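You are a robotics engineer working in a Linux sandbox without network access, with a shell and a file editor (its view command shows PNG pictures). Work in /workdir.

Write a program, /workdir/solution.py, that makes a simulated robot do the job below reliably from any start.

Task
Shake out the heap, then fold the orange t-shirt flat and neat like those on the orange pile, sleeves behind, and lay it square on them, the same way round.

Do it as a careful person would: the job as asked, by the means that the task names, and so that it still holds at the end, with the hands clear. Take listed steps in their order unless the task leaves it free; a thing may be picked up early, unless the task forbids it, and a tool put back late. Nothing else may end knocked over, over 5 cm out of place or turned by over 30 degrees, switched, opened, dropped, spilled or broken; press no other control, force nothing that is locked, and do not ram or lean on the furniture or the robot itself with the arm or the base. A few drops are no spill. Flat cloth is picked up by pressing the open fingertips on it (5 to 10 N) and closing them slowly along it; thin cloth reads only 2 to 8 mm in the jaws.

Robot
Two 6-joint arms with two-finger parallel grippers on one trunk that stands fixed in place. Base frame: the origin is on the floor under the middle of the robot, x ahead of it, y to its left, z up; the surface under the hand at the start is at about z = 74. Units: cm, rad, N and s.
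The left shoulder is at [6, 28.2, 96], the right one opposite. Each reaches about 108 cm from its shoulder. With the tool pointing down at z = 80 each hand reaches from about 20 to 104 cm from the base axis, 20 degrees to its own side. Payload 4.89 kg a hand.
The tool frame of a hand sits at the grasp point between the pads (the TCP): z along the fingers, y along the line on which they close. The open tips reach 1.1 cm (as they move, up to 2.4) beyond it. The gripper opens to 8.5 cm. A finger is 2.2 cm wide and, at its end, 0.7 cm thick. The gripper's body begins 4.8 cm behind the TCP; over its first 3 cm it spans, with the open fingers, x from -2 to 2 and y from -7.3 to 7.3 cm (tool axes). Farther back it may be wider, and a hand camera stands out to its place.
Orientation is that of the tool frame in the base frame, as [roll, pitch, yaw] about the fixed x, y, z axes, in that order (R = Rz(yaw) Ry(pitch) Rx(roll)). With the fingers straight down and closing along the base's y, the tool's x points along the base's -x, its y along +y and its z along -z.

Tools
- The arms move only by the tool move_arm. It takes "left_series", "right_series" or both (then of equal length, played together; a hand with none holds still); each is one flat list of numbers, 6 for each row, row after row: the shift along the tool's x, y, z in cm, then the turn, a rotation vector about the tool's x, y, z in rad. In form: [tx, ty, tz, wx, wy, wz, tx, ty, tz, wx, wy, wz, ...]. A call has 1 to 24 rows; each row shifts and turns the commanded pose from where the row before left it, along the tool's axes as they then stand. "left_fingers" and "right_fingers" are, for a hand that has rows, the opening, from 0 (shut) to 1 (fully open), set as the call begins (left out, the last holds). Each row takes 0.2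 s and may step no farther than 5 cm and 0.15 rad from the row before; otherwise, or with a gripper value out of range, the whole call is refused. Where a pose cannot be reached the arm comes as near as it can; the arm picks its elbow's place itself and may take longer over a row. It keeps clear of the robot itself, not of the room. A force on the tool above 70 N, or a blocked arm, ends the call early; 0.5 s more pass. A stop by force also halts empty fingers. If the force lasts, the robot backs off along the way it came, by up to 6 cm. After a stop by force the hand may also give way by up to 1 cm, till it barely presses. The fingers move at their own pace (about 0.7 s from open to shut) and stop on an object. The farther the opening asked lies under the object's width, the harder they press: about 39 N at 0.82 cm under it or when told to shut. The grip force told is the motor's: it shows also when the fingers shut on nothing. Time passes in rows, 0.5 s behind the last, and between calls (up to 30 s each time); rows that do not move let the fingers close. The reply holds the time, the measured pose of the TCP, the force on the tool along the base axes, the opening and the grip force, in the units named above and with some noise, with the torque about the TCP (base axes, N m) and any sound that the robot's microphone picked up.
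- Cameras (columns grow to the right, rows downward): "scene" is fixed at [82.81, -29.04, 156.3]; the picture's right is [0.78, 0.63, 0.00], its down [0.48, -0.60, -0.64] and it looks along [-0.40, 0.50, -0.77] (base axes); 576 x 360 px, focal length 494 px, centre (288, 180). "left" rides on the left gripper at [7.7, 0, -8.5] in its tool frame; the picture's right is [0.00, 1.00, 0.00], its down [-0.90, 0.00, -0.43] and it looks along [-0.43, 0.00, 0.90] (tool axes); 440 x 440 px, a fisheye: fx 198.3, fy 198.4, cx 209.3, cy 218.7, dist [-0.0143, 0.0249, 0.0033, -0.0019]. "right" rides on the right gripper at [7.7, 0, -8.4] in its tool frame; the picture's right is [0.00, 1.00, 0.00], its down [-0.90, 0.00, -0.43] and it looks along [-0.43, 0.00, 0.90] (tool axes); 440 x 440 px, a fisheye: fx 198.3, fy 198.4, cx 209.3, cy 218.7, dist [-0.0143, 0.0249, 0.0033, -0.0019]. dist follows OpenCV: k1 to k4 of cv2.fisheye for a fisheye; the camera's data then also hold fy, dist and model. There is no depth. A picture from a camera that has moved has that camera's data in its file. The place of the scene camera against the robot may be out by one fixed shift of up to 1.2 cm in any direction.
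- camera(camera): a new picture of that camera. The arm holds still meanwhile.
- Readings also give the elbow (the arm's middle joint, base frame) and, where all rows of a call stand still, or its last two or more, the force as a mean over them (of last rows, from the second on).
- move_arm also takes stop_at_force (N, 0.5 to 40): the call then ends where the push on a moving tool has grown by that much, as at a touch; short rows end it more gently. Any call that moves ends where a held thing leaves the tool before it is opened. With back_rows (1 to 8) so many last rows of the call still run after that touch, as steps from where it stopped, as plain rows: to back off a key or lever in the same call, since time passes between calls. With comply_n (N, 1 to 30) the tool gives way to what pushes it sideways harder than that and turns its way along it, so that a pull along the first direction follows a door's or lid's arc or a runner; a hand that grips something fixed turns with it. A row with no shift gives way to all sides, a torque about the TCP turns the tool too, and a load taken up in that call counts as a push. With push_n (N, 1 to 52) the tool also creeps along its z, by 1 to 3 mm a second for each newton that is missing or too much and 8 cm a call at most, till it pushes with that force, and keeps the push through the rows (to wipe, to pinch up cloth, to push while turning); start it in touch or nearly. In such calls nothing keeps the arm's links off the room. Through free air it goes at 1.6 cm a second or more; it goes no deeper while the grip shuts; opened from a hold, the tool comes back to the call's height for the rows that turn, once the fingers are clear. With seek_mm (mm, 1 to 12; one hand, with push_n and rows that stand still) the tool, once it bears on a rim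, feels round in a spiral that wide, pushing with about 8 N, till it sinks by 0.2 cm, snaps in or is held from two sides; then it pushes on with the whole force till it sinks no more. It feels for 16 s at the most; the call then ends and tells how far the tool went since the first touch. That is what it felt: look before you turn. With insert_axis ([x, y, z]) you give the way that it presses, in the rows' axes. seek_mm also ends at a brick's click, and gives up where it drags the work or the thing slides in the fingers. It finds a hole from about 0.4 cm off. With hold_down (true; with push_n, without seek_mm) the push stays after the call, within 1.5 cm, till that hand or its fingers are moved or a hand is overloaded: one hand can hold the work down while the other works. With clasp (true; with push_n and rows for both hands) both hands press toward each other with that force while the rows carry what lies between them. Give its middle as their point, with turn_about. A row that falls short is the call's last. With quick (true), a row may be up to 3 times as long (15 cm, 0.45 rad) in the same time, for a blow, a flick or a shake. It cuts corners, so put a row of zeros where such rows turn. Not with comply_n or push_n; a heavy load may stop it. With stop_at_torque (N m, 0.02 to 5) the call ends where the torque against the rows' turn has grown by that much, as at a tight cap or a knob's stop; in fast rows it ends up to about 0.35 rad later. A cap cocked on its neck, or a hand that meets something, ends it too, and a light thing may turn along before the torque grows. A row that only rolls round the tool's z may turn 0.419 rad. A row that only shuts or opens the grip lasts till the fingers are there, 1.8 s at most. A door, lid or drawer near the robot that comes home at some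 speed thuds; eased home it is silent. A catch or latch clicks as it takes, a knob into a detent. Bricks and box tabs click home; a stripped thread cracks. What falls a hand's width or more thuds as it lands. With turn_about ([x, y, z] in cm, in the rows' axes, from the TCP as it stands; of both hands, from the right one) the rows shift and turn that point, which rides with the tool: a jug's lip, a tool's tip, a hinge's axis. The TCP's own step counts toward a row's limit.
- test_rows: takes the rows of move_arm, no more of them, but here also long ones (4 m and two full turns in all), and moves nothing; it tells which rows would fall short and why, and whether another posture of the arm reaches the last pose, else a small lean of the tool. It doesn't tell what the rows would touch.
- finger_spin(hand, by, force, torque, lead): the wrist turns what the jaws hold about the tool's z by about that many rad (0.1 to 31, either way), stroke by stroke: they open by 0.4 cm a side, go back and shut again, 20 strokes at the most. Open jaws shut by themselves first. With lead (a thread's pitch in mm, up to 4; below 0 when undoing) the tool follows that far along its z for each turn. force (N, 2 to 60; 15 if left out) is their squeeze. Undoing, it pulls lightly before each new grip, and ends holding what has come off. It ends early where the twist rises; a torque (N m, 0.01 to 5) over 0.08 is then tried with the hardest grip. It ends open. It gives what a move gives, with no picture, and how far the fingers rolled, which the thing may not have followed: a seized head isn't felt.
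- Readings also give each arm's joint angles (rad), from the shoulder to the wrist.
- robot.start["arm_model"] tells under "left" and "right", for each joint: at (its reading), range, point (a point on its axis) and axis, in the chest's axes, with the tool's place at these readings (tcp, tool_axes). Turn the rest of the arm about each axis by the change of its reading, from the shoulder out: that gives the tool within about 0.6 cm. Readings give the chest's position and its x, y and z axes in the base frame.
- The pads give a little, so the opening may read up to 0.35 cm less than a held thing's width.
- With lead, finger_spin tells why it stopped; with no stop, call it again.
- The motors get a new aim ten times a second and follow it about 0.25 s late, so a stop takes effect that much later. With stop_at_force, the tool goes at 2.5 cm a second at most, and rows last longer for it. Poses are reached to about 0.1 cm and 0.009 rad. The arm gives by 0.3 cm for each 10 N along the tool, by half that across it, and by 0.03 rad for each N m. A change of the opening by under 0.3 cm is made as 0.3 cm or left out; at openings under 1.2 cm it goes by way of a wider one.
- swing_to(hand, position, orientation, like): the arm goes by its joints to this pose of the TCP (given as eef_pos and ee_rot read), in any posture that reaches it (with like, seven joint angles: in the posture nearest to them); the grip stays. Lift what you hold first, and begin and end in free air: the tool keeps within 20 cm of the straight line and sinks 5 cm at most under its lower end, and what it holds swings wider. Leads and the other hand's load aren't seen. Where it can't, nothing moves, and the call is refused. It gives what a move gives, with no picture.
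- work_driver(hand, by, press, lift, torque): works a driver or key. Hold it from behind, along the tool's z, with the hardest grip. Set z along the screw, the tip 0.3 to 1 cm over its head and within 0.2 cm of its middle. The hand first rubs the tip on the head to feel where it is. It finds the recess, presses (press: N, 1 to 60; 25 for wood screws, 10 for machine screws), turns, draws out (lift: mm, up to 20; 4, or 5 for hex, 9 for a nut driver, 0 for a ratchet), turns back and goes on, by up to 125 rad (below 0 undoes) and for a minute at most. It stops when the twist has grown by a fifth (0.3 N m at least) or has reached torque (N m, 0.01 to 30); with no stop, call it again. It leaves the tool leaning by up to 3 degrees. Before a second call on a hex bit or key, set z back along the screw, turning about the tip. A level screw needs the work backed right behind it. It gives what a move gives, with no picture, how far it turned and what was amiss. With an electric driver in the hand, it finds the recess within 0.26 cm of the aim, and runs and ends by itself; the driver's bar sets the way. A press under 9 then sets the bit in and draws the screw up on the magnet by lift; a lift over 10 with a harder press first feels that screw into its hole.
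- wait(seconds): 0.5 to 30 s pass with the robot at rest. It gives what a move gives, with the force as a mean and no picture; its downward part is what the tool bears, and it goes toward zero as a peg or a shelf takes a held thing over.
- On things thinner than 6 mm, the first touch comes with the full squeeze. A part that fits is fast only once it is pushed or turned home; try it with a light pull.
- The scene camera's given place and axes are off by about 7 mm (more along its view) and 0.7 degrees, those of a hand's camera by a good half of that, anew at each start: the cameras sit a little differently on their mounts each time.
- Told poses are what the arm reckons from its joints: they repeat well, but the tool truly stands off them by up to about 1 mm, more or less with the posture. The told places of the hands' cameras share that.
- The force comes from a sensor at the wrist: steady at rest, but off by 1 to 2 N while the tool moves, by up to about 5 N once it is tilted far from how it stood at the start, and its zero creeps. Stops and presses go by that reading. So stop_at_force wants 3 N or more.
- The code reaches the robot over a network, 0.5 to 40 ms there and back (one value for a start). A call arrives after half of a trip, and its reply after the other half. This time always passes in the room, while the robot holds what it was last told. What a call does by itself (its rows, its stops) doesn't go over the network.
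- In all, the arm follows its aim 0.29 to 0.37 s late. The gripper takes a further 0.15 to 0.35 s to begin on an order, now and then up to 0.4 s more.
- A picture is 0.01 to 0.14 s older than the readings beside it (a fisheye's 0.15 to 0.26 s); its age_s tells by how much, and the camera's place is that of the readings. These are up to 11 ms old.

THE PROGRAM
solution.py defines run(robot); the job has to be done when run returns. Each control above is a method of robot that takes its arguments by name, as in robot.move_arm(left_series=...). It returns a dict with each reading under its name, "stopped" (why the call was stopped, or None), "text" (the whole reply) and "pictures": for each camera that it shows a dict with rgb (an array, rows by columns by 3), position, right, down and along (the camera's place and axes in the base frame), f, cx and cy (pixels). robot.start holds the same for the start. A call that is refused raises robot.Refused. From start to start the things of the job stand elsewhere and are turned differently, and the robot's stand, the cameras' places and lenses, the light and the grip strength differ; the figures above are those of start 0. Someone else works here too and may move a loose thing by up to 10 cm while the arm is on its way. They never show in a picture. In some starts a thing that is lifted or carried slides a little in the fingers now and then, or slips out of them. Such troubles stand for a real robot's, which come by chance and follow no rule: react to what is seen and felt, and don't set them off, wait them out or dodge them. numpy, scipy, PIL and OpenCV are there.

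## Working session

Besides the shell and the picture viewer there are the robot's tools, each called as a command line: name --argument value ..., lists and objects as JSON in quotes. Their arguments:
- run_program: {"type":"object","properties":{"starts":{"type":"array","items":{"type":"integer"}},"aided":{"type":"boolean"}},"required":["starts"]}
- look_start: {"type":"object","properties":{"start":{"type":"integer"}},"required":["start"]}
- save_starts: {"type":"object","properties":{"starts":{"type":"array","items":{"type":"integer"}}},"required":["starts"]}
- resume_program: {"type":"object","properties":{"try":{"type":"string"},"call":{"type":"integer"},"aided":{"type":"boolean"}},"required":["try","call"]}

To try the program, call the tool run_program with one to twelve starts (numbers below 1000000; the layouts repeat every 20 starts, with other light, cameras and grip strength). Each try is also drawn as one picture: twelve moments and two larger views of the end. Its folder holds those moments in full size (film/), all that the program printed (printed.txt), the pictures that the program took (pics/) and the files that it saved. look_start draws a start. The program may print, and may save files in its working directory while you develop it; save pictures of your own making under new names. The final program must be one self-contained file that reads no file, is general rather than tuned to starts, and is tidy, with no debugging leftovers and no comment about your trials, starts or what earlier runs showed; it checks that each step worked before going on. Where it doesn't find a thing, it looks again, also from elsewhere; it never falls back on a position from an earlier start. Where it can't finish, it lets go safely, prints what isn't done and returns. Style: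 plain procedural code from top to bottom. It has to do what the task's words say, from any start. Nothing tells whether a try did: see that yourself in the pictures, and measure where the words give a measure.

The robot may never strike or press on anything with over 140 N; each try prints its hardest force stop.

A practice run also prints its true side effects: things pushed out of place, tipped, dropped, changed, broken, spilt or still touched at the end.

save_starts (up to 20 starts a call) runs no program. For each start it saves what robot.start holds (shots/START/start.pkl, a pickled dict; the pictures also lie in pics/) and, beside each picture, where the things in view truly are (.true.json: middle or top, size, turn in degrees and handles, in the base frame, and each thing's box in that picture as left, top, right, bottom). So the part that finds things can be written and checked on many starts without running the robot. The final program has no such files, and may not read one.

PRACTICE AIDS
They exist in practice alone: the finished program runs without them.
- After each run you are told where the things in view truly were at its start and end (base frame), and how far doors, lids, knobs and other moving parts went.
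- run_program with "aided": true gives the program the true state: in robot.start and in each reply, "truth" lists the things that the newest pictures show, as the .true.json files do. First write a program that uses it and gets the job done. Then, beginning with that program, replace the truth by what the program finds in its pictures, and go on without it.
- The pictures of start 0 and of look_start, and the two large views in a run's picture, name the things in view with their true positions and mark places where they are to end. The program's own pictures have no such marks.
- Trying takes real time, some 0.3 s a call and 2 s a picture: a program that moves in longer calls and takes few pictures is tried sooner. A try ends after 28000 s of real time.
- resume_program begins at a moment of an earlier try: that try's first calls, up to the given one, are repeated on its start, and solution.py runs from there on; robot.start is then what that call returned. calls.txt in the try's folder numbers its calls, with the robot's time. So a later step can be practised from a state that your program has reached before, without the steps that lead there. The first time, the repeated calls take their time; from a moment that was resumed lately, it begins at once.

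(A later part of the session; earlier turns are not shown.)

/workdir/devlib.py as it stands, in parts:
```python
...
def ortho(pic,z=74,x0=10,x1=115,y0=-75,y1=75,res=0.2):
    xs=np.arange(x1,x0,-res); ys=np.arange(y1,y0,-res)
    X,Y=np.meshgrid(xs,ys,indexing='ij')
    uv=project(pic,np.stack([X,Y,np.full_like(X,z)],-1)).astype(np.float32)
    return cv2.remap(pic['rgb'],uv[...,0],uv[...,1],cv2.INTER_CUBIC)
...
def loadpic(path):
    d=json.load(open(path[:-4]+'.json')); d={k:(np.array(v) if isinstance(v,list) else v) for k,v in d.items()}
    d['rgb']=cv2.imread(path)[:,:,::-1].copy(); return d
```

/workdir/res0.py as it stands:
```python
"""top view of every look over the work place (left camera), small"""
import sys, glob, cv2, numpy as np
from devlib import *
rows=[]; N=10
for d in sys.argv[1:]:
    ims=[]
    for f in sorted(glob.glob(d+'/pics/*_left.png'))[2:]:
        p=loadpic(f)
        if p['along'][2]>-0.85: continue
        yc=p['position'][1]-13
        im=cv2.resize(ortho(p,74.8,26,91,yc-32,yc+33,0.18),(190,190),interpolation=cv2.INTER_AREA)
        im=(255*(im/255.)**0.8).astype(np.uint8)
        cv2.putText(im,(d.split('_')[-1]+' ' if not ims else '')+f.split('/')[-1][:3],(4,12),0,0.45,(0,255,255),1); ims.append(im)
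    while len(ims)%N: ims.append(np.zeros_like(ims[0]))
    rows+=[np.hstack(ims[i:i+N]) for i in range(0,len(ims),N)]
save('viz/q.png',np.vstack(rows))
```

run_program --starts '[3,4,5,7,9,13,6,8,11,14,15,17]' --aided true

```text
start 3: the program ran to its end; ended at 381 s after 234 calls; force stops 0; side effects: none; picture: runs/025_start3/film.png
truly, at the start (base frame, cm): orange t-shirt middle [59.1, 5.5, 77.6], its own corners (two of the hem, then the upper outer ends) [[65.2, 5.7, 74.4], [59.5, 5.2, 74.3], [55.8, 14.8, 74.3], [63.5, -1.6, 74.3]], the middle of its top edge [50.8, 6.9, 74.2], 19% lying open; yellow napkin middle [62.4, 50.8, 76.1], its own corners [[58.3, 56.2, 74.0], [54.5, 44.9, 75.0], [60.0, 43.0, 74.1], [74.3, 61.1, 74.1]], 26% lying open; clamp board middle [63.5, -28.5, 76.9], turned -90.0 degrees; blue clamp bar middle [79.7, -28.5, 74.7], turned -90.0 degrees
truly, at the end (base frame, cm): orange t-shirt middle [53.6, 14.5, 75.7], its own corners (two of the hem, then the upper outer ends) [[33.5, 12.2, 74.2], [53.6, 10.1, 74.7], [75.7, 11.7, 76.4], [41.2, 13.3, 74.1]], the middle of its top edge [58.6, 20.0, 74.4], 33% lying open; folded orange t-shirt middle [90.5, 49.3, 77.1], turned -81.0 degrees; yellow napkin middle [62.4, 50.8, 76.1], its own corners [[58.3, 56.2, 74.0], [54.5, 44.9, 75.0], [60.0, 43.0, 74.1], [74.3, 61.1, 74.1]], 26% lying open; folded orange t-shirt middle [91.6, 50.4, 75.0], turned -83.0 degrees

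start 4: the program ran to its end; ended at 196 s after 119 calls; force stops 0; side effects: none; picture: runs/025_start4/film.png
truly, at the start (base frame, cm): orange t-shirt middle [59.1, -4.5, 77.6], its own corners (two of the hem, then the upper outer ends) [[65.3, -4.2, 74.4], [59.5, -4.8, 74.3], [55.8, 4.8, 74.3], [63.5, -11.5, 74.3]], the middle of its top edge [50.8, -3.1, 74.2], 19% lying open; clamp board middle [63.5, -38.5, 76.9], turned -90.0 degrees; yellow napkin middle [62.4, 40.8, 76.1], its own corners [[58.3, 46.2, 74.0], [54.5, 34.9, 75.0], [60.0, 33.0, 74.1], [74.3, 51.1, 74.1]], 26% lying open
truly, at the end (base frame, cm): orange t-shirt middle [86.0, 38.4, 80.2], its own corners (two of the hem, then the upper outer ends) [[96.4, 38.3, 80.4], [94.8, 34.3, 80.0], [85.3, 41.4, 80.4], [89.6, 33.5, 80.5]], the middle of its top edge [97.5, 36.3, 80.3], 24% lying open; yellow napkin middle [62.4, 40.8, 76.1], its own corners [[58.3, 46.2, 74.0], [54.5, 34.9, 75.0], [60.0, 33.0, 74.1], [74.3, 51.1, 74.1]], 26% lying open

start 5: the program ran to its end; ended at 316 s after 177 calls; force stops 0; side effects: none; picture: runs/025_start5/film.png
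truly, at the start (base frame, cm): orange t-shirt middle [54.1, -9.5, 77.6], its own corners (two of the hem, then the upper outer ends) [[60.3, -9.2, 74.4], [54.5, -9.8, 74.3], [50.8, -0.2, 74.3], [58.5, -16.5, 74.3]], the middle of its top edge [45.8, -8.1, 74.2], 19% lying open; yellow napkin middle [57.4, 35.8, 76.1], its own corners [[53.3, 41.2, 74.0], [49.5, 29.9, 75.0], [55.0, 28.0, 74.1], [69.3, 46.1, 74.1]], 26% lying open; clamp board middle [58.5, -43.5, 76.9], turned -90.0 degrees; folded orange t-shirt middle [84.0, 36.2, 77.1], turned -81.0 degrees; blue clamp bar middle [74.7, -43.5, 74.7], turned -90.0 degrees; folded orange t-shirt middle [85.1, 37.3, 75.0], turned -83.0 degrees
truly, at the end (base frame, cm): orange t-shirt middle [81.5, 35.1, 80.0], its own corners (two of the hem, then the upper outer ends) [[89.3, 36.3, 79.4], [89.7, 31.9, 80.5], [81.4, 38.8, 79.0], [86.1, 30.8, 81.3]], the middle of its top edge [92.7, 34.9, 79.2], 24% lying open; yellow napkin middle [57.4, 35.8, 76.1], its own corners [[53.3, 41.2, 74.0], [49.5, 29.9, 75.0], [55.0, 28.0, 74.1], [69.3, 46.1, 74.1]], 26% lying open

start 7: the program ran to its end; ended at 427 s after 250 calls; force stops 0; side effects: none; picture: runs/025_start7/film.png
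truly, at the start (base frame, cm): orange t-shirt middle [59.1, 0.5, 77.6], its own corners (two of the hem, then the upper outer ends) [[65.2, 0.7, 74.4], [59.5, 0.2, 74.3], [55.8, 9.8, 74.3], [63.5, -6.6, 74.3]], the middle of its top edge [50.8, 1.9, 74.2], 19% lying open; yellow napkin middle [62.4, 45.8, 76.1], its own corners [[58.3, 51.2, 74.0], [54.5, 39.9, 75.0], [60.0, 38.0, 74.1], [74.3, 56.1, 74.1]], 26% lying open; clamp board middle [63.5, -33.5, 76.9], turned -90.0 degrees; blue clamp bar middle [79.7, -33.5, 74.7], turned -90.0 degrees; folded orange t-shirt middle [91.7, 44.3, 77.1], turned -85.0 degrees; folded orange t-shirt middle [92.9, 45.1, 75.0], turned -88.0 degrees; black knob nut middle [68.0, -52.7, 74.8], turned 90.0 degrees
truly, at the end (base frame, cm): orange t-shirt middle [87.7, 43.6, 79.9], its own corners (two of the hem, then the upper outer ends) [[97.2, 46.8, 79.0], [94.6, 41.9, 80.4], [86.4, 45.3, 79.7], [92.5, 39.9, 81.3]], the middle of its top edge [99.0, 44.4, 78.7], 26% lying open

start 9: the program ran to its end; ended at 461 s after 269 calls; force stops 0; side effects: none; picture: runs/025_start9/film.png
truly, at the start (base frame, cm): orange t-shirt middle [64.8, 1.5, 77.6], its own corners (two of the hem, then the upper outer ends) [[58.8, 1.3, 74.4], [64.5, 1.8, 74.3], [68.2, -7.8, 74.3], [60.5, 8.6, 74.3]], the middle of its top edge [73.2, 0.1, 74.4], 19% lying open; yellow napkin middle [67.4, 45.8, 76.1], its own corners [[63.3, 51.2, 74.0], [59.5, 39.9, 75.0], [65.0, 38.0, 74.1], [79.3, 56.1, 74.1]], 26% lying open; folded orange t-shirt middle [93.3, 43.9, 77.1], turned -80.0 degrees; folded orange t-shirt middle [94.4, 45.1, 75.0], turned -83.0 degrees; clamp board middle [68.5, -33.5, 76.9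], turned -90.0 degrees
truly, at the end (base frame, cm): orange t-shirt middle [50.3, -1.0, 75.5], its own corners (two of the hem, then the upper outer ends) [[49.2, -5.0, 77.9], [54.7, -3.9, 79.4], [47.1, -2.2, 75.5], [54.2, -4.2, 74.9]], the middle of its top edge [51.3, -13.1, 74.2], 27% lying open; folded orange t-shirt middle [93.3, 43.9, 77.1], turned -80.0 degrees; yellow napkin middle [67.4, 45.8, 76.1], its own corners [[63.3, 51.2, 74.0], [59.5, 39.9, 75.0], [65.0, 38.0, 74.1], [79.3, 56.1, 74.1]], 26% lying open; folded orange t-shirt middle [94.4, 45.1, 75.0], turned -83.0 degrees

start 13: the program ran to its end; ended at 471 s after 315 calls; force stops 0; side effects: none; picture: runs/025_start13/film.png
truly, at the start (base frame, cm): orange t-shirt middle [54.1, 0.5, 77.6], its own corners (two of the hem, then the upper outer ends) [[60.2, 0.8, 74.4], [54.5, 0.2, 74.3], [50.8, 9.8, 74.3], [58.5, -6.5, 74.3]], the middle of its top edge [45.8, 1.9, 74.2], 19% lying open; clamp board middle [58.5, -33.5, 76.9], turned -90.0 degrees; blue clamp bar middle [74.7, -33.5, 74.7], turned -90.0 degrees; yellow napkin middle [57.4, 45.8, 76.1], its own corners [[53.3, 51.2, 74.0], [49.5, 39.9, 75.0], [55.0, 38.0, 74.1], [69.3, 56.1, 74.1]], 26% lying open; black knob nut middle [63.0, -52.7, 74.8], turned 90.0 degrees; black knob nut middle [69.5, -52.7, 74.8], turned 90.0 degrees; round blue block middle [55.0, -53.5, 74.8], turned 90.0 degrees; shallow wooden tray middle [89.6, -36.5, 76.2], turned -91.0 degrees
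truly, at the end (base frame, cm): orange t-shirt middle [48.4, 0.6, 75.5], its own corners (two of the hem, then the upper outer ends) [[46.7, -10.9, 74.6], [51.7, -10.2, 75.2], [45.6, -0.3, 76.0], [53.5, -1.2, 75.6]], the middle of its top edge [48.3, -10.3, 74.4], 25% lying open; folded orange t-shirt middle [84.5, 46.9, 77.1], turned -82.0 degrees; folded orange t-shirt middle [85.6, 48.0, 75.0], turned -85.0 degrees

start 6: the program ran to its end; ended at 449 s after 245 calls; force stops 0; side effects: none; picture: runs/025_start6/film.png
truly, at the start (base frame, cm): orange t-shirt middle [54.8, -3.5, 77.6], its own corners (two of the hem, then the upper outer ends) [[48.8, -3.7, 74.4], [54.5, -3.2, 74.3], [58.2, -12.8, 74.3], [50.5, 3.6, 74.3]], the middle of its top edge [63.2, -4.9, 74.4], 19% lying open; blue clamp bar middle [74.7, -38.5, 74.7], turned -90.0 degrees; clamp board middle [58.5, -38.5, 76.9], turned -90.0 degrees; black knob nut middle [69.5, -57.7, 74.8], turned 90.0 degrees; black knob nut middle [63.0, -57.7, 74.8], turned 90.0 degrees; shallow wooden tray middle [90.5, -37.2, 76.2], turned -88.0 degrees; round blue block middle [55.0, -58.5, 74.8], turned 90.0 degrees; yellow napkin middle [57.4, 40.8, 76.1], its own corners [[53.3, 46.2, 74.0], [49.5, 34.9, 75.0], [55.0, 33.0, 74.1], [69.3, 51.1, 74.1]], 26% lying open; folded orange t-shirt middle [85.2, 38.3, 77.1], turned -90.0 degrees
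truly, at the end (base frame, cm): orange t-shirt middle [82.9, 37.9, 80.0], its own corners (two of the hem, then the upper outer ends) [[91.5, 38.7, 79.1], [91.9, 35.2, 80.2], [84.7, 42.8, 79.6], [86.3, 32.3, 80.0]], the middle of its top edge [95.2, 36.3, 79.9], 24% lying open; yellow napkin middle [57.4, 40.8, 76.1], its own corners [[53.3, 46.2, 74.0], [49.5, 34.9, 75.0], [55.0, 33.0, 74.1], [69.3, 51.1, 74.1]], 26% lying open

start 8: the program ran to its end; ended at 544 s after 296 calls; force stops 0; side effects: none; picture: runs/025_start8/film.png
truly, at the start (base frame, cm): orange t-shirt middle [54.8, 6.5, 77.6], its own corners (two of the hem, then the upper outer ends) [[48.8, 6.3, 74.4], [54.5, 6.8, 74.3], [58.2, -2.8, 74.3], [50.5, 13.6, 74.3]], the middle of its top edge [63.2, 5.1, 74.4], 19% lying open; clamp board middle [58.5, -28.5, 76.9], turned -90.0 degrees; yellow napkin middle [57.4, 50.8, 76.1], its own corners [[53.3, 56.2, 74.0], [49.5, 44.9, 75.0], [55.0, 43.0, 74.1], [69.3, 61.1, 74.1]], 26% lying open; folded orange t-shirt middle [84.0, 48.8, 77.1], turned -83.0 degrees; folded orange t-shirt middle [85.2, 49.7, 75.0], turned -86.0 degrees; blue clamp bar middle [74.7, -28.5, 74.7], turned -90.0 degrees; round blue block middle [55.0, -48.5, 74.8], turned 90.0 degrees; black knob nut middle [63.0, -47.7, 74.8], turned 90.0 degrees
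truly, at the end (base frame, cm): orange t-shirt middle [54.0, 12.5, 74.6], its own corners (two of the hem, then the upper outer ends) [[33.8, 28.9, 74.2], [33.3, -3.0, 74.2], [66.9, -2.0, 75.6], [64.9, 27.7, 74.6]], the middle of its top edge [73.7, 11.4, 74.4], 87% lying open

start 11: the program ran to its end; ended at 531 s after 290 calls; force stops 0; side effects: none; picture: runs/025_start11/film.png
truly, at the start (base frame, cm): orange t-shirt middle [59.1, -4.5, 77.6], its own corners (two of the hem, then the upper outer ends) [[65.3, -4.2, 74.4], [59.5, -4.8, 74.3], [55.8, 4.8, 74.3], [63.5, -11.5, 74.3]], the middle of its top edge [50.8, -3.1, 74.2], 19% lying open; clamp board middle [63.5, -38.5, 76.9], turned -90.0 degrees; yellow napkin middle [62.4, 40.8, 76.1], its own corners [[58.3, 46.2, 74.0], [54.5, 34.9, 75.0], [60.0, 33.0, 74.1], [74.3, 51.1, 74.1]], 26% lying open; blue clamp bar middle [79.7, -38.5, 74.7], turned -90.0 degrees; black knob nut middle [68.0, -57.7, 74.8], turned 90.0 degrees; round blue block middle [60.0, -58.5, 74.8], turned 90.0 degrees; folded orange t-shirt middle [88.5, 40.4, 77.1], turned -89.0 degrees; black knob nut middle [74.5, -57.7, 74.8], turned 90.0 degrees
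truly, at the end (base frame, cm): orange t-shirt middle [47.5, -4.6, 75.5], its own corners (two of the hem, then the upper outer ends) [[47.2, -13.9, 76.1], [49.3, -14.7, 74.4], [44.5, -3.9, 75.3], [52.6, -8.4, 75.4]], the middle of its top edge [47.8, -16.2, 74.2], 25% lying open; folded orange t-shirt middle [88.5, 40.4, 77.1], turned -89.0 degrees; folded orange t-shirt middle [89.5, 40.8, 75.0], turned -92.0 degrees

start 14: the program ran to its end; ended at 503 s after 274 calls; force stops 0; side effects: none; picture: runs/025_start14/film.png
truly, at the start (base frame, cm): orange t-shirt middle [59.8, -8.5, 77.6], its own corners (two of the hem, then the upper outer ends) [[53.8, -8.7, 74.4], [59.5, -8.2, 74.3], [63.2, -17.8, 74.3], [55.5, -1.4, 74.3]], the middle of its top edge [68.2, -9.9, 74.4], 19% lying open; clamp board middle [63.5, -43.5, 76.9], turned -90.0 degrees; blue clamp bar middle [79.7, -43.5, 74.7], turned -90.0 degrees; black knob nut middle [68.0, -62.7, 74.8], turned 90.0 degrees; black knob nut middle [74.5, -62.7, 74.8], turned 90.0 degrees; round blue block middle [60.0, -63.5, 74.8], turned 90.0 degrees; yellow napkin middle [62.4, 35.8, 76.1], its own corners [[58.3, 41.2, 74.0], [54.5, 29.9, 75.0], [60.0, 28.0, 74.1], [74.3, 46.1, 74.1]], 26% lying open; shallow wooden tray middle [95.3, -42.7, 76.2], turned -91.0 degrees; folded orange t-shirt middle [89.6, 36.8, 77.1], turned -102.0 degrees
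truly, at the end (base frame, cm): orange t-shirt middle [53.6, -0.8, 75.5], its own corners (two of the hem, then the upper outer ends) [[57.9, -2.6, 74.3], [46.0, -2.8, 74.1], [40.8, 1.1, 75.1], [78.6, -2.2, 76.5]], the middle of its top edge [53.0, -4.3, 75.4], 31% lying open; clamp board middle [63.5, -43.5, 76.9], turned -90.0 degrees; yellow napkin middle [62.4, 35.8, 76.1], its own corners [[58.3, 41.2, 74.0], [54.5, 29.9, 75.0], [60.0, 28.0, 74.1], [74.3, 46.1, 74.1]], 26% lying open; folded orange t-shirt middle [89.6, 36.8, 77.1], turned -102.0 degrees

start 15: the program ran to its end; ended at 391 s after 225 calls; force stops 0; side effects: none; picture: runs/025_start15/film.png
truly, at the start (base frame, cm): orange t-shirt middle [54.1, 5.5, 77.6], its own corners (two of the hem, then the upper outer ends) [[60.2, 5.7, 74.4], [54.5, 5.2, 74.3], [50.8, 14.8, 74.3], [58.5, -1.6, 74.3]], the middle of its top edge [45.8, 6.9, 74.2], 19% lying open; yellow napkin middle [57.4, 50.8, 76.1], its own corners [[53.3, 56.2, 74.0], [49.5, 44.9, 75.0], [55.0, 43.0, 74.1], [69.3, 61.1, 74.1]], 26% lying open; clamp board middle [58.5, -28.5, 76.9], turned -90.0 degrees; folded orange t-shirt middle [83.8, 47.8, 77.1], turned -85.0 degrees; folded orange t-shirt middle [85.0, 48.5, 75.0], turned -88.0 degrees; blue clamp bar middle [74.7, -28.5, 74.7], turned -90.0 degrees
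truly, at the end (base frame, cm): orange t-shirt middle [48.2, 4.1, 75.5], its own corners (two of the hem, then the upper outer ends) [[46.8, -6.5, 76.0], [51.3, -2.7, 77.1], [45.7, 4.8, 75.7], [53.4, 1.2, 75.4]], the middle of its top edge [47.3, -6.9, 74.4], 26% lying open; folded orange t-shirt middle [83.8, 47.8, 77.1], turned -85.0 degrees; folded orange t-shirt middle [85.0, 48.5, 75.0], turned -88.0 degrees

start 17: the program ran to its end; ended at 362 s after 221 calls; force stops 0; side effects: none; picture: runs/025_start17/film.png
truly, at the start (base frame, cm): orange t-shirt middle [54.1, 0.5, 77.6], its own corners (two of the hem, then the upper outer ends) [[60.2, 0.7, 74.4], [54.5, 0.2, 74.3], [50.8, 9.8, 74.3], [58.5, -6.6, 74.3]], the middle of its top edge [45.8, 1.9, 74.2], 19% lying open; yellow napkin middle [57.4, 45.8, 76.1], its own corners [[53.3, 51.2, 74.0], [49.5, 39.9, 75.0], [55.0, 38.0, 74.1], [69.3, 56.1, 74.1]], 26% lying open; clamp board middle [58.5, -33.5, 76.9], turned -90.0 degrees; blue clamp bar middle [74.7, -33.5, 74.7], turned -90.0 degrees; folded orange t-shirt middle [85.4, 45.4, 77.1], turned -87.0 degrees
truly, at the end (base frame, cm): orange t-shirt middle [48.8, 0.5, 75.5], its own corners (two of the hem, then the upper outer ends) [[47.4, -10.1, 75.8], [50.6, -4.9, 79.7], [43.9, -0.3, 75.6], [54.6, -3.1, 75.0]], the middle of its top edge [49.8, -10.6, 74.4], 25% lying open; folded orange t-shirt middle [85.4, 45.4, 77.1], turned -87.0 degrees; folded orange t-shirt middle [86.5, 46.0, 75.0], turned -90.0 degrees
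```

```bash
cd /workdir; python3 summ.py runs/025_start{3,4,5,6,7,8,9,11,13,14,15,17}; python3 res0.py runs/025_start{3,8,9,11}
```

```text
025_start3 PITCH:48 c H- c H+ 0.15 n(-0.48,-0.74|0.13) 0.20 n(0.67,9.57|0.24) S1  s 23.19 [31.22 33.34] S2 [19.16 43.75] 0.21 PK 21.06 9.28 pile!! 4.00 [21.41 18.48] <<the pile was not made out.>>
     c NOTE (fetch, outer) (stopped in row 4 (left hand): the force on the tool changed by as much as was asked; the commanded pose now lies on the row's line, as far along as the tool got) draw_in fetch c c c c c c c NOTE (fetch, outer) (stopped in row 4 (left hand): the force on the tool changed by as much as was asked; the commanded pose now lies on the row's line, as far along as the tool got) draw_in fetch c NOTE (travel, pinch) (left hand out of reach, approached as far as the arm can: row 5 (row 5: the arm would meet the other arm; short by 2.5 cm and 0.0 rad)) << (out of reach).>>
     Not done: the shirt is not shaken out, folded or laid on the pile.
025_start4 PITCH:60 c H- c H+ 0.12 n(0.24,-0.74|0.16) 0.10 n(1.53,9.34|0.20) S1  s 24.34 [30.88 32.31] S2 [44.25 19.00] 0.16 PK 20.93 9.42 ON 8.60 [-0.72 -0.01] [-11.68 -10.69] [12.77 9.15] The shirt lies folded on the pile.
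025_start5 PITCH:48 c H- c c H+ c H+ 0.17 n(-0.66,-0.59|0.16) c H+ 0.10 n(-0.31,-0.16|0.10) 0.15 n(0.39,8.90|0.21) S1  s 23.51 [30.39 32.04] S2 [18.77 43.23] 0.15 PK 21.69 8.90 ON 7.00 [1.27 0.61] [-11.73 -10.43] [11.75 9.78] The shirt lies folded on the pile.
025_start6 PITCH:48 c H- c H- c H+ 0.16 n(-0.69,-0.18|0.19) c H+ 0.19 n(-0.85,0.10|0.18) c NOTE (fetch, outer) (stopped in row 4 (left hand): the force on the tool changed by as much as was asked; the commanded pose now lies on the row's line, as far along as the tool got) draw_in fetch c c H+ c H+ 0.14 n(-0.23,-0.39|0.16) 0.17 n(0.92,8.74|0.18) S1  s 23.86 [32.29 33.44] S2 [17.75 43.50] 0.08 PK 20.86 8.76 ON 7.80 [0.75 -0.75] [-11.38 -10.00] [11.62 9.00] The shirt lies folded on the pile.
025_start7 PITCH:60 c H- c H+ 0.11 n(-0.40,-0.95|0.16) 0.16 n(0.84,9.99|0.23) S1  s 22.70 [30.64 33.54] S2 [18.62 43.07] 0.17 PK 21.38 9.32 pile!! 3.40 [21.59 18.33] <<the pile was not made out.>>
     c NOTE (fetch, outer) (stopped in row 4 (left hand): the force on the tool changed by as much as was asked; the commanded pose now lies on the row's line, as far along as the tool got) draw_in fetch c c H- c H+ 0.09 n(-0.51,-0.80|0.12) 0.15 n(0.30,9.99|0.20) S1  s 22.40 [30.29 31.86] S2 [43.00 19.00] 0.19 PK 21.34 9.53 ON!! 7.40 [-1.38 0.20] [-13.47 -10.50] [9.87 9.41] <<the shirt stands out over the pile.>>
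     Not done: the shirt is not laid square on the pile.
025_start8 PITCH:60 c H- c H- c H+ 0.16 n(-0.73,-0.85|0.15) c H+ 0.12 n(-0.70,-1.74|0.15) c draw_in fetch c c c H+ H+ 0.31 n(-2.58,-1.76|0.30) c H+ 0.16 n(-1.03,0.93|0.14) c NOTE (fetch, outer) (stopped in row 4 (left hand): the force on the tool changed by as much as was asked; the commanded pose now lies on the row's line, as far along as the tool got) draw_in fetch c c H- c <<the shirt would not lie flat in time.>>
     Not done: the shirt is not shaken out, folded or laid on the pile.
025_start9 PITCH:48 c H+ H+ 0.13 n(-1.06,-0.39|0.13) c H+ 0.13 n(-1.09,-0.43|0.19) c H+ 0.14 n(-1.18,-1.26|0.21) c NOTE (fetch, outer) (stopped in row 4 (left hand): the force on the tool changed by as much as was asked; the commanded pose now lies on the row's line, as far along as the tool got) draw_in fetch c c H- c (move_pair, hang_up) (stopped in row 6 (left hand): the held thing left the tool; the commanded pose is now the measured one)] << (row 6 (left hand): the held thing left the tool>>
     (draw_in, outer) (stopped in row 9 (right hand): the held thing left the tool; the commanded pose is now the measured one)] c H- c H+ 0.08 n(-0.23,-0.56|0.10) 0.13 n(0.34,9.41|0.17) S1  s 24.48 [30.70 33.55] S2 [18.92 42.73] 0.08 PK 21.13 9.11 pile!! 2.80 [21.87 18.51] <<the pile was not made out.>>
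     Not done: the shirt is not laid square on the pile.
025_start11 PITCH:48 c H- c H+ 0.10 n(-0.77,-1.11|0.17) c H+ 0.14 n(-0.73,-0.84|0.15) c H+ 0.16 n(-1.04,-1.17|0.17) c draw_in fetch H- c! NOTE (fetch, outer) (stopped in row 4 (right hand): the force on the tool changed by as much as was asked; the commanded pose now lies on the row's line, as far along as the tool got) draw_in fetch c c c c c H- c H+ 0.08 n(0.35,1.47|0.16) 0.03 n(1.44,8.78|0.21) S1  s 24.11 [31.57 32.67] S2 [44.35 17.60] 0.15 PK 21.39 8.72 pile!! 4.00 [18.25 21.50] <<the pile was not made out.>>
     Not done: the shirt is not laid square on the pile.
025_start13 PITCH:60 c H- c H+ 0.16 n(-0.20,-1.26|0.10) 0.08 n(1.15,8.77|0.17) S1  s 23.42 [31.53 33.13] S2 [17.61 43.69] 0.23 PK!! 20.91 8.68 <<the folded shirt is not square.>>
     c NOTE (fetch, outer) (stopped in row 4 (left hand): the force on the tool changed by as much as was asked; the commanded pose now lies on the row's line, as far along as the tool got) draw_in fetch c NOTE (travel, pinch) (right hand out of reach, approached as far as the arm can: row 4 (row 4: joint 3 at its end (1 is at the shoulder); short by 0.9 cm and 0.017 rad)) << (out of reach).>>
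     NOTE (free_hands, run) (right hand out of reach, approached as far as the arm can: row 1 (row 1: joint 3 at its end (1 is at the shoulder); short by 1.9 cm and 0.0 rad)) c NOTE (travel, pinch) (right hand out of reach, approached as far as the arm can: row 5 (row 5: joint 3 at its end (1 is at the shoulder); short by 0.8 cm and 0.0 rad)) << (out of reach).>>
     NOTE (free_hands, run) (right hand out of reach, approached as far as the arm can: row 1 (row 1: joint 3 at its end (1 is at the shoulder); short by 1.9 cm and 0.0 rad)) c NOTE (travel, pinch) (right hand out of reach, approached as far as the arm can: row 5 (row 5: joint 3 at its end (1 is at the shoulder); short by 0.8 cm and 0.0 rad)) << (out of reach).>>
     NOTE (free_hands, run) (right hand out of reach, approached as far as the arm can: row 1 (row 1: joint 3 at its end (1 is at the shoulder); short by 1.9 cm and 0.0 rad)) c NOTE (travel, pinch) (right hand out of reach, approached as far as the arm can: row 5 (row 5: joint 3 at its end (1 is at the shoulder); short by 0.8 cm and 0.0 rad)) << (out of reach).>>
     NOTE (free_hands, run) (right hand out of reach, approached as far as the arm can: row 1 (row 1: joint 3 at its end (1 is at the shoulder); short by 1.9 cm and 0.0 rad)) c NOTE (travel, pinch) (right hand out of reach, approached as far as the arm can: row 5 (row 5: joint 3 at its end (1 is at the shoulder); short by 0.8 cm and 0.017 rad)) << (out of reach).>>
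     NOTE (free_hands, run) (right hand out of reach, approached as far as the arm can: row 1 (row 1: joint 3 at its end (1 is at the shoulder); short by 1.9 cm and 0.0 rad)) c NOTE (travel, pinch) (right hand out of reach, approached as far as the arm can: row 5 (row 5: joint 3 at its end (1 is at the shoulder); short by 0.8 cm and 0.0 rad)) << (out of reach).>>
     NOTE (free_hands, run) (right hand out of reach, approached as far as the arm can: row 1 (row 1: joint 3 at its end (1 is at the shoulder); short by 1.9 cm and 0.0 rad)) c draw_in fetch c c H- c H+ 0.12 n(0.42,-0.39|0.18) 0.09 n(1.25,8.53|0.16) S1  s 23.62 [32.11 32.05] S2 [43.75 18.00] 0.16 PK 21.00 8.83 pile!! 3.40 [21.38 18.50] <<the pile was not made out.>>
     Not done: the shirt is not laid square on the pile.
025_start14 PITCH:60 c H- c H- c H+ 0.13 n(-1.22,0.36|0.22) c H+ 0.12 n(-1.57,1.26|0.20) c NOTE (fetch, outer) (stopped in row 4 (left hand): the force on the tool changed by as much as was asked; the commanded pose now lies on the row's line, as far along as the tool got) draw_in fetch c c c c H+ H+ 0.35 n(-4.85,-1.10|0.34) c H+ 0.11 n(-0.97,-1.17|0.18) c NOTE (fetch, outer) (stopped in row 4 (left hand): the force on the tool changed by as much as was asked; the commanded pose now lies on the row's line, as far along as the tool got) draw_in fetch c c <<the right hand holds no cloth.>>
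     draw_in Not done: the shirt is not shaken out, folded or laid on the pile.
025_start15 PITCH:48 c H- c H+ 0.11 n(-0.41,-1.30|0.15) 0.16 n(1.37,9.35|0.22) S1  s 23.92 [30.98 33.63] S2 [19.05 43.71] 0.13 PK 21.20 9.32 pile!! 3.60 [21.65 18.31] <<the pile was not made out.>>
     c NOTE (fetch, outer) (stopped in row 4 (left hand): the force on the tool changed by as much as was asked; the commanded pose now lies on the row's line, as far along as the tool got) draw_in fetch c c H- c H+ 0.11 n(0.27,-0.21|0.19) 0.11 n(1.07,8.38|0.17) S1  s 22.14 [30.39 31.28] S2 [43.84 18.93] 0.22 PK 21.26 9.25 pile!! 3.60 [21.66 18.22] <<the pile was not made out.>>
     Not done: the shirt is not laid square on the pile.
025_start17 PITCH:60 c H- c H+ 0.09 n(-0.18,-0.61|0.11) (move_pair, shake) (stopped in row 3 (left hand): the held thing left the tool; the commanded pose is now the measured one)] << (row 3 (left hand): the held thing left the tool>>
     draw_in c c c c H- c H+ 0.11 n(0.11,-0.10|0.12) 0.13 n(1.30,8.84|0.17) S1  s 23.81 [31.86 33.72] S2 [17.60 43.77] 0.13 PK 21.28 8.95 pile!! 3.60 [21.60 18.19] <<the pile was not made out.>>
     Not done: the shirt is not laid square on the pile.
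```

View /workdir/viz/q.png

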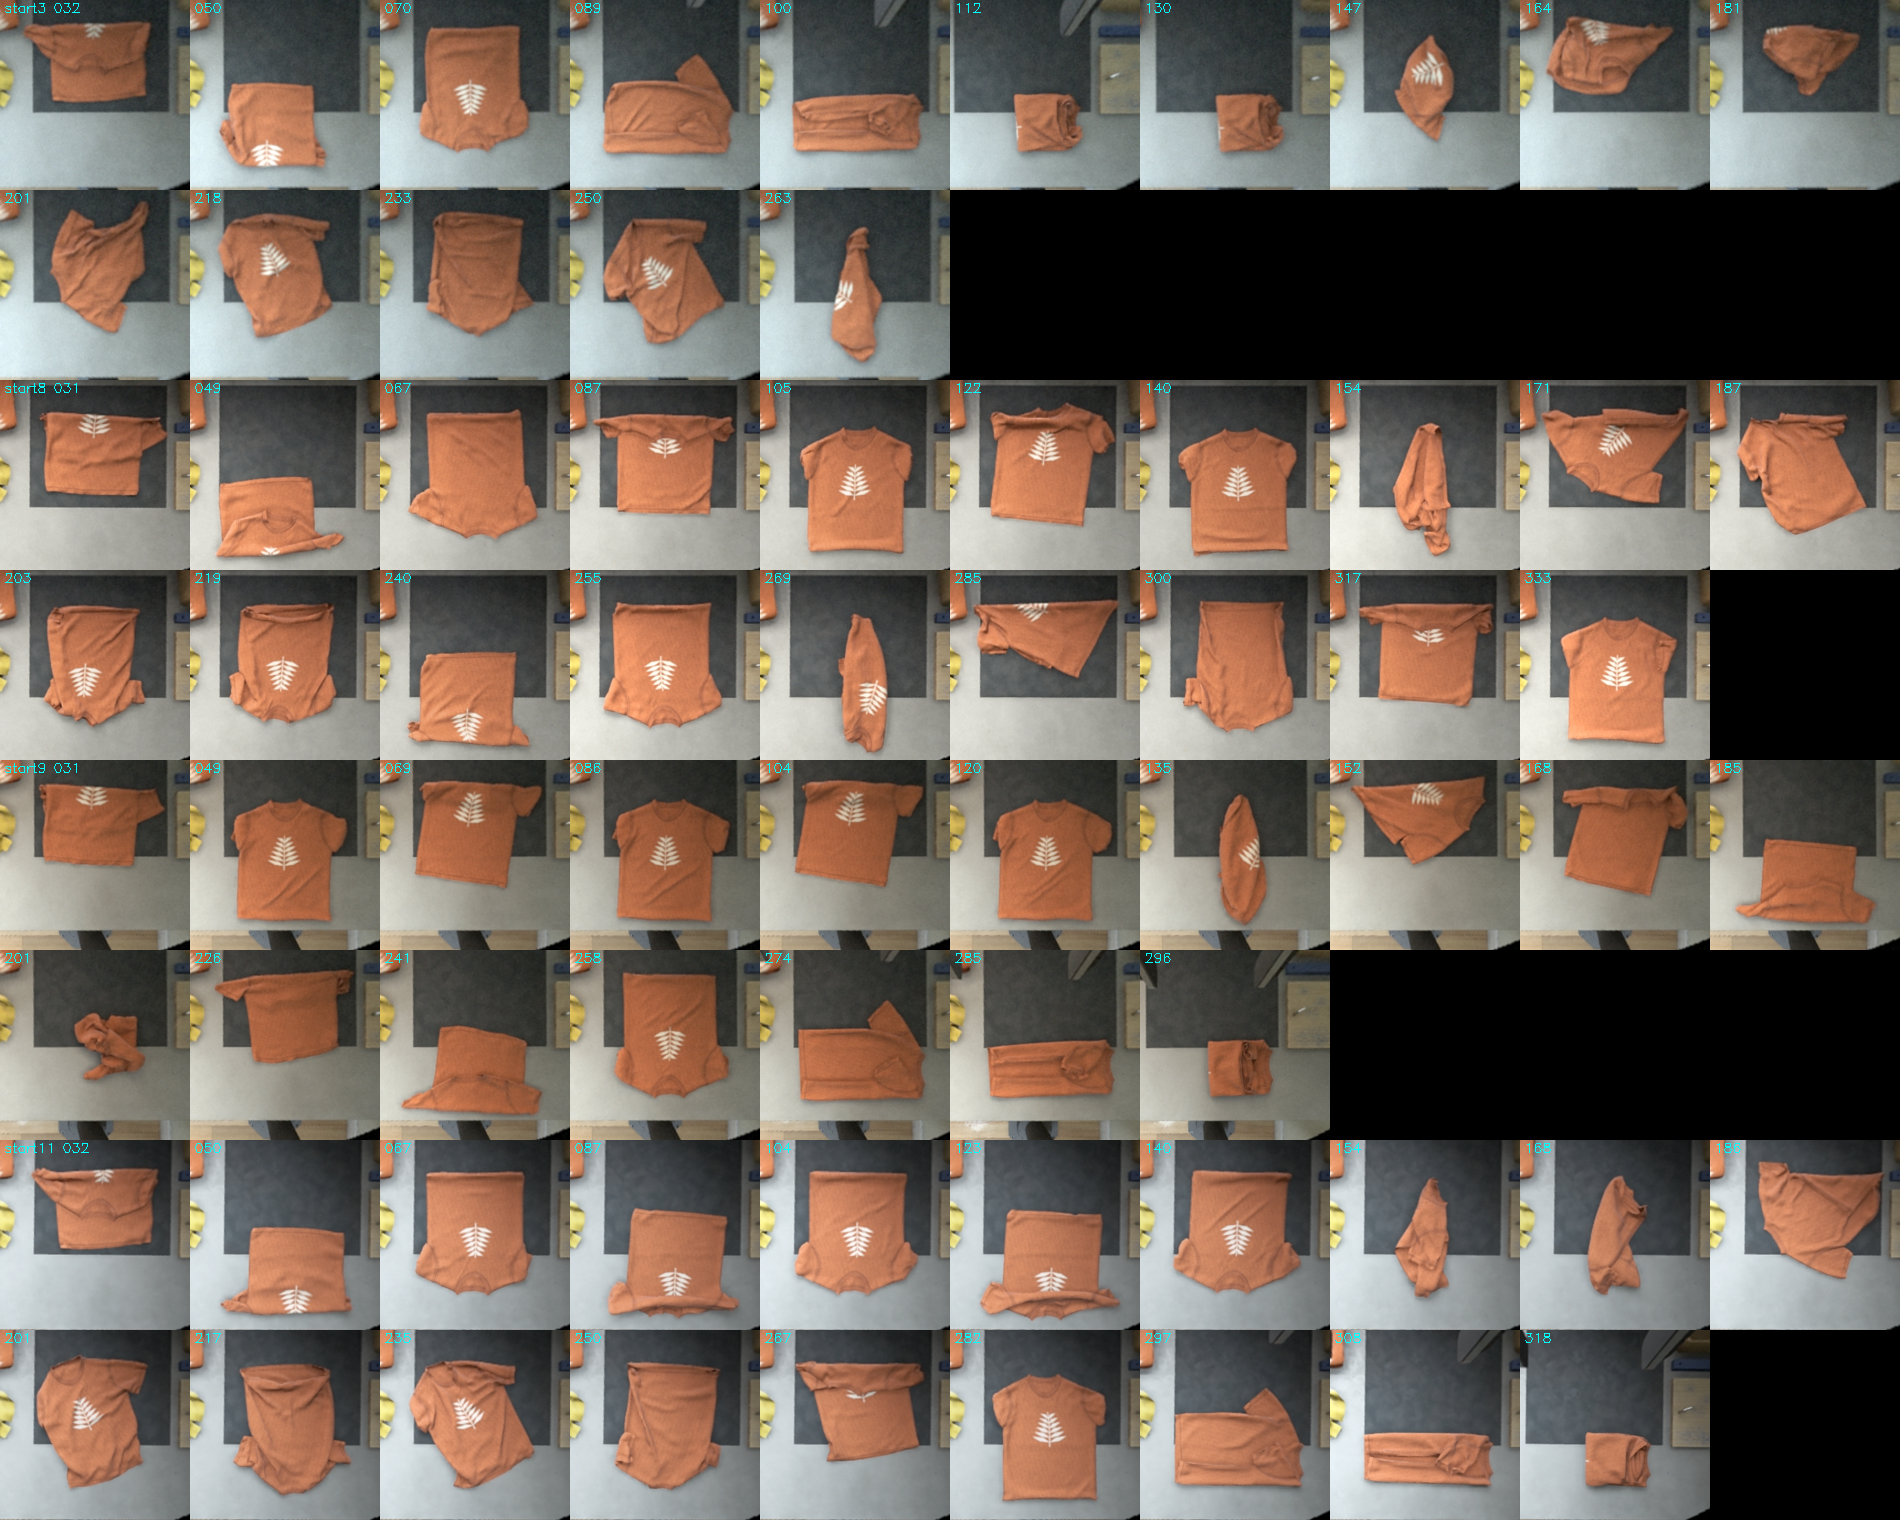

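```bash
cd /workdir && grep -h -E "^TRUTH|^PILE" runs/025_start{4,5,6,7}/log.txt | cut -c1-330; grep -B3 "joint 3 at" runs/025_start13/log.txt | head -12 | cut -c1-200; grep -B3 -A2 "meet the other" runs/025_start3/log.txt | cut -c1-200;  grep -B8 "right hand holds no" runs/025_start14/log.txt | cut -c1-200; python3 - <<'EOF'
import glob,cv2,numpy as np
from devlib import *
ims=[]
for s in (4,5,6,7):
    d='runs/025_start%d'%s
    r=cv2.imread(sorted(glob.glob(d+'/pics/*_right.png'))[-1])
    r=cv2.resize(r[110:290,70:350],None,fx=2.5,fy=2.5,interpolation=cv2.INTER_CUBIC)
    L=sorted(glob.glob(d+'/pics/*_left.png'))[-2:]
    row=[(255*(r/255.)**0.7).astype(np.uint8)]
    for f in L:
        p=loadpic(f); p0=loadpic(L[0]); x,y=p0['position'][0]+17,p0['position'][1]+7
        row.append(cv2.resize(ortho(p,81,x-17,x+15,y-16,y+16,0.1),(450,450))[:,:,::-1])
    ims.append(np.hstack(row))
cv2.imwrite('viz/z.png',np.vstack(ims))
EOF
```

```text
TRUTH {'name': 'orange t-shirt', 'centre': [86.0, 38.4, 80.2], 'corners': [[76.8, 30.1, 79.9], [98.0, 33.2, 79.5], [98.3, 42.9, 79.0], [78.4, 47.9, 80.3]], 'top_z': 83.0, 'own_corners': [[96.4, 38.3, 80.4], [94.8, 34.3, 80.0], [85.3, 41.4, 80.4], [89.6, 33.5, 80.5]], 'lies_open': 0.24, 'neck': [97.5, 36.3, 80.3]}
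TRUTH {'name': 'folded orange t-shirt', 'centre': [88.5, 39.2, 77.1], 'size': [18.9, 22.9, 2.1], 'yaw': -93.0, 'tilt': 0, 'foot_top_z': [76.1, 78.2]}
TRUTH {'name': 'folded orange t-shirt', 'centre': [89.5, 39.2, 75.0], 'size': [18.9, 22.9, 2.1], 'yaw': -96.0, 'tilt': 0, 'foot_top_z': [73.8, 76.2]}
PILE [87.99 38.74] [1.00 -0.05] [21.81 18.58] 3.80
TRUTH {'name': 'orange t-shirt', 'centre': [81.5, 35.1, 80.0], 'corners': [[72.9, 43.2, 81.5], [74.0, 26.0, 81.6], [92.8, 29.4, 79.4], [92.0, 43.2, 79.3]], 'top_z': 84.4, 'own_corners': [[89.3, 36.3, 79.4], [89.7, 31.9, 80.5], [81.4, 38.8, 79.0], [86.1, 30.8, 81.3]], 'lies_open': 0.24, 'neck': [92.7, 34.9, 79.2]}
TRUTH {'name': 'folded orange t-shirt', 'centre': [84.0, 36.2, 77.1], 'size': [18.9, 22.9, 2.1], 'yaw': -81.0, 'tilt': 0, 'foot_top_z': [76.1, 78.2]}
TRUTH {'name': 'folded orange t-shirt', 'centre': [85.1, 37.3, 75.0], 'size': [18.9, 22.9, 2.1], 'yaw': -83.0, 'tilt': 0, 'foot_top_z': [73.8, 76.2]}
PILE [83.18 35.62] [0.99 0.16] [21.37 18.40] 3.20
TRUTH {'name': 'orange t-shirt', 'centre': [82.9, 37.9, 80.0], 'corners': [[75.2, 30.4, 83.2], [94.3, 30.8, 78.2], [94.6, 44.0, 79.2], [73.9, 46.1, 80.4]], 'top_z': 84.1, 'own_corners': [[91.5, 38.7, 79.1], [91.9, 35.2, 80.2], [84.7, 42.8, 79.6], [86.3, 32.3, 80.0]], 'lies_open': 0.24, 'neck': [95.2, 36.3, 79.9]}
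TRUTH {'name': 'folded orange t-shirt', 'centre': [85.2, 38.3, 77.1], 'size': [18.9, 22.9, 2.1], 'yaw': -90.0, 'tilt': 0, 'foot_top_z': [76.1, 78.2]}
TRUTH {'name': 'folded orange t-shirt', 'centre': [86.2, 38.6, 75.0], 'size': [18.9, 22.9, 2.1], 'yaw': -93.0, 'tilt': 0, 'foot_top_z': [73.8, 76.2]}
PILE [84.62 38.50] [1.00 -0.00] [21.50 18.25] 3.60
TRUTH {'name': 'orange t-shirt', 'centre': [87.7, 43.6, 79.9], 'corners': [[77.9, 51.1, 80.7], [79.2, 33.7, 79.0], [100.5, 39.2, 78.6], [97.7, 52.7, 79.3]], 'top_z': 82.1, 'own_corners': [[97.2, 46.8, 79.0], [94.6, 41.9, 80.4], [86.4, 45.3, 79.7], [92.5, 39.9, 81.3]], 'lies_open': 0.26, 'neck': [99.0, 44.4, 78.7]}
TRUTH {'name': 'folded orange t-shirt', 'centre': [91.7, 44.3, 77.1], 'size': [18.9, 22.9, 2.1], 'yaw': -85.0, 'tilt': 0, 'foot_top_z': [76.1, 78.2]}
TRUTH {'name': 'folded orange t-shirt', 'centre': [92.9, 45.1, 75.0], 'size': [18.9, 22.9, 2.1], 'yaw': -88.0, 'tilt': 0, 'foot_top_z': [73.8, 76.2]}
PILE [90.20 43.91] [1.00 0.10] [21.59 18.32] 3.40
       [[55.1, 2.9, 74.4], [59.6, 7.6, 75.9], [59.9, 13.5, 75.9], [59.1, 8.5, 74.3]] neck [62.4, 11.1, 74.4] open 0.20 top 82.20
find_hem -> None
choose_grips -> ([52.42 15.95], [76.17 9.77])
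NOTE (travel, pinch) (right hand out of reach, approached as far as the arm can: row 4 (row 4: joint 3 at its end (1 is at the shoulder); short by 0.9 cm and 0.017 rad))
  note t=187.2 call 116 l [51.57, 16.22, 88.19] F[-0.7, -0.5, 0.0] gap 4.19 r [76.31, 9.36, 88.83] F[-0.8, -0.5, -0.2] gap 4.22
       [[55.1, 2.9, 74.4], [59.6, 7.6, 75.9], [59.9, 13.5, 75.9], [59.1, 8.5, 74.3]] neck [62.4, 11.1, 74.4] open 0.20 top 82.20
Setback: a move ended early (out of reach).
NOTE (free_hands, run) (right hand out of reach, approached as far as the arm can: row 1 (row 1: joint 3 at its end (1 is at the shoulder); short by 1.9 cm and 0.0 rad))
--
       [[55.1, 2.9, 74.4], [59.6, 7.6, 75.9], [59.9, 13.5, 75.9], [59.1, 8.5, 74.3]] neck [62.4, 11.1, 74.4] open 0.20 top 82.20
find_hem -> None
choose_grips -> ([52.40 16.09], [76.01 9.88])
       [[33.5, 12.2, 74.2], [53.6, 10.1, 74.7], [75.7, 11.7, 76.4], [41.2, 13.3, 74.1]] neck [58.6, 20.0, 74.4] open 0.33 top 78.50
find_hem -> None
choose_grips -> ([76.48 12.26], [33.92 12.39])
NOTE (travel, pinch) (left hand out of reach, approached as far as the arm can: row 5 (row 5: the arm would meet the other arm; short by 2.5 cm and 0.0 rad))
  note t=375.3 call 228 l [75.87, 13.5, 90.04] F[0.3, 0.2, -0.2] gap 4.21 r [33.42, 12.35, 88.33] F[0.1, -0.2, -0.2] gap 4.23
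       [[33.5, 12.2, 74.2], [53.6, 10.1, 74.7], [75.7, 11.7, 76.4], [41.2, 13.3, 74.1]] neck [58.6, 20.0, 74.4] open 0.33 top 78.50
stretch -> 17.80
  shake t=457.7 call 249 l [52.96, 18.35, 126.24] F[0.1, -0.6, -0.6] gap 0.43 r [53.08, -20.12, 126.41] F[0.1, 1.1, -0.6] gap 0.43
       [[55.5, -16.0, 121.7], [50.7, -18.8, 122.9], [51.5, 12.2, 111.1], [49.1, 0.5, 110.7]] neck [50.8, 14.9, 129.1] open 0.17 top 130.40
shirt_in -> ({}, mask563)
  shirt_in t=469.2 call 256 l [67.47, 12.23, 115.59] F[0.9, -0.4, -0.3] gap 8.53 r [67.65, -13.95, 115.62] F[-0.2, -0.7, -0.1] gap 8.53
       [[80.4, -17.1, 74.3], [76.7, -19.1, 75.2], [66.0, 11.9, 75.2], [62.9, 0.7, 74.8]] neck [78.3, 16.0, 79.7] open 0.37 top 80.50
find_hem -> None
choose_grips -> ([64.20 0.13], [80.74 -20.43])
Setback: the right hand holds no cloth.
```

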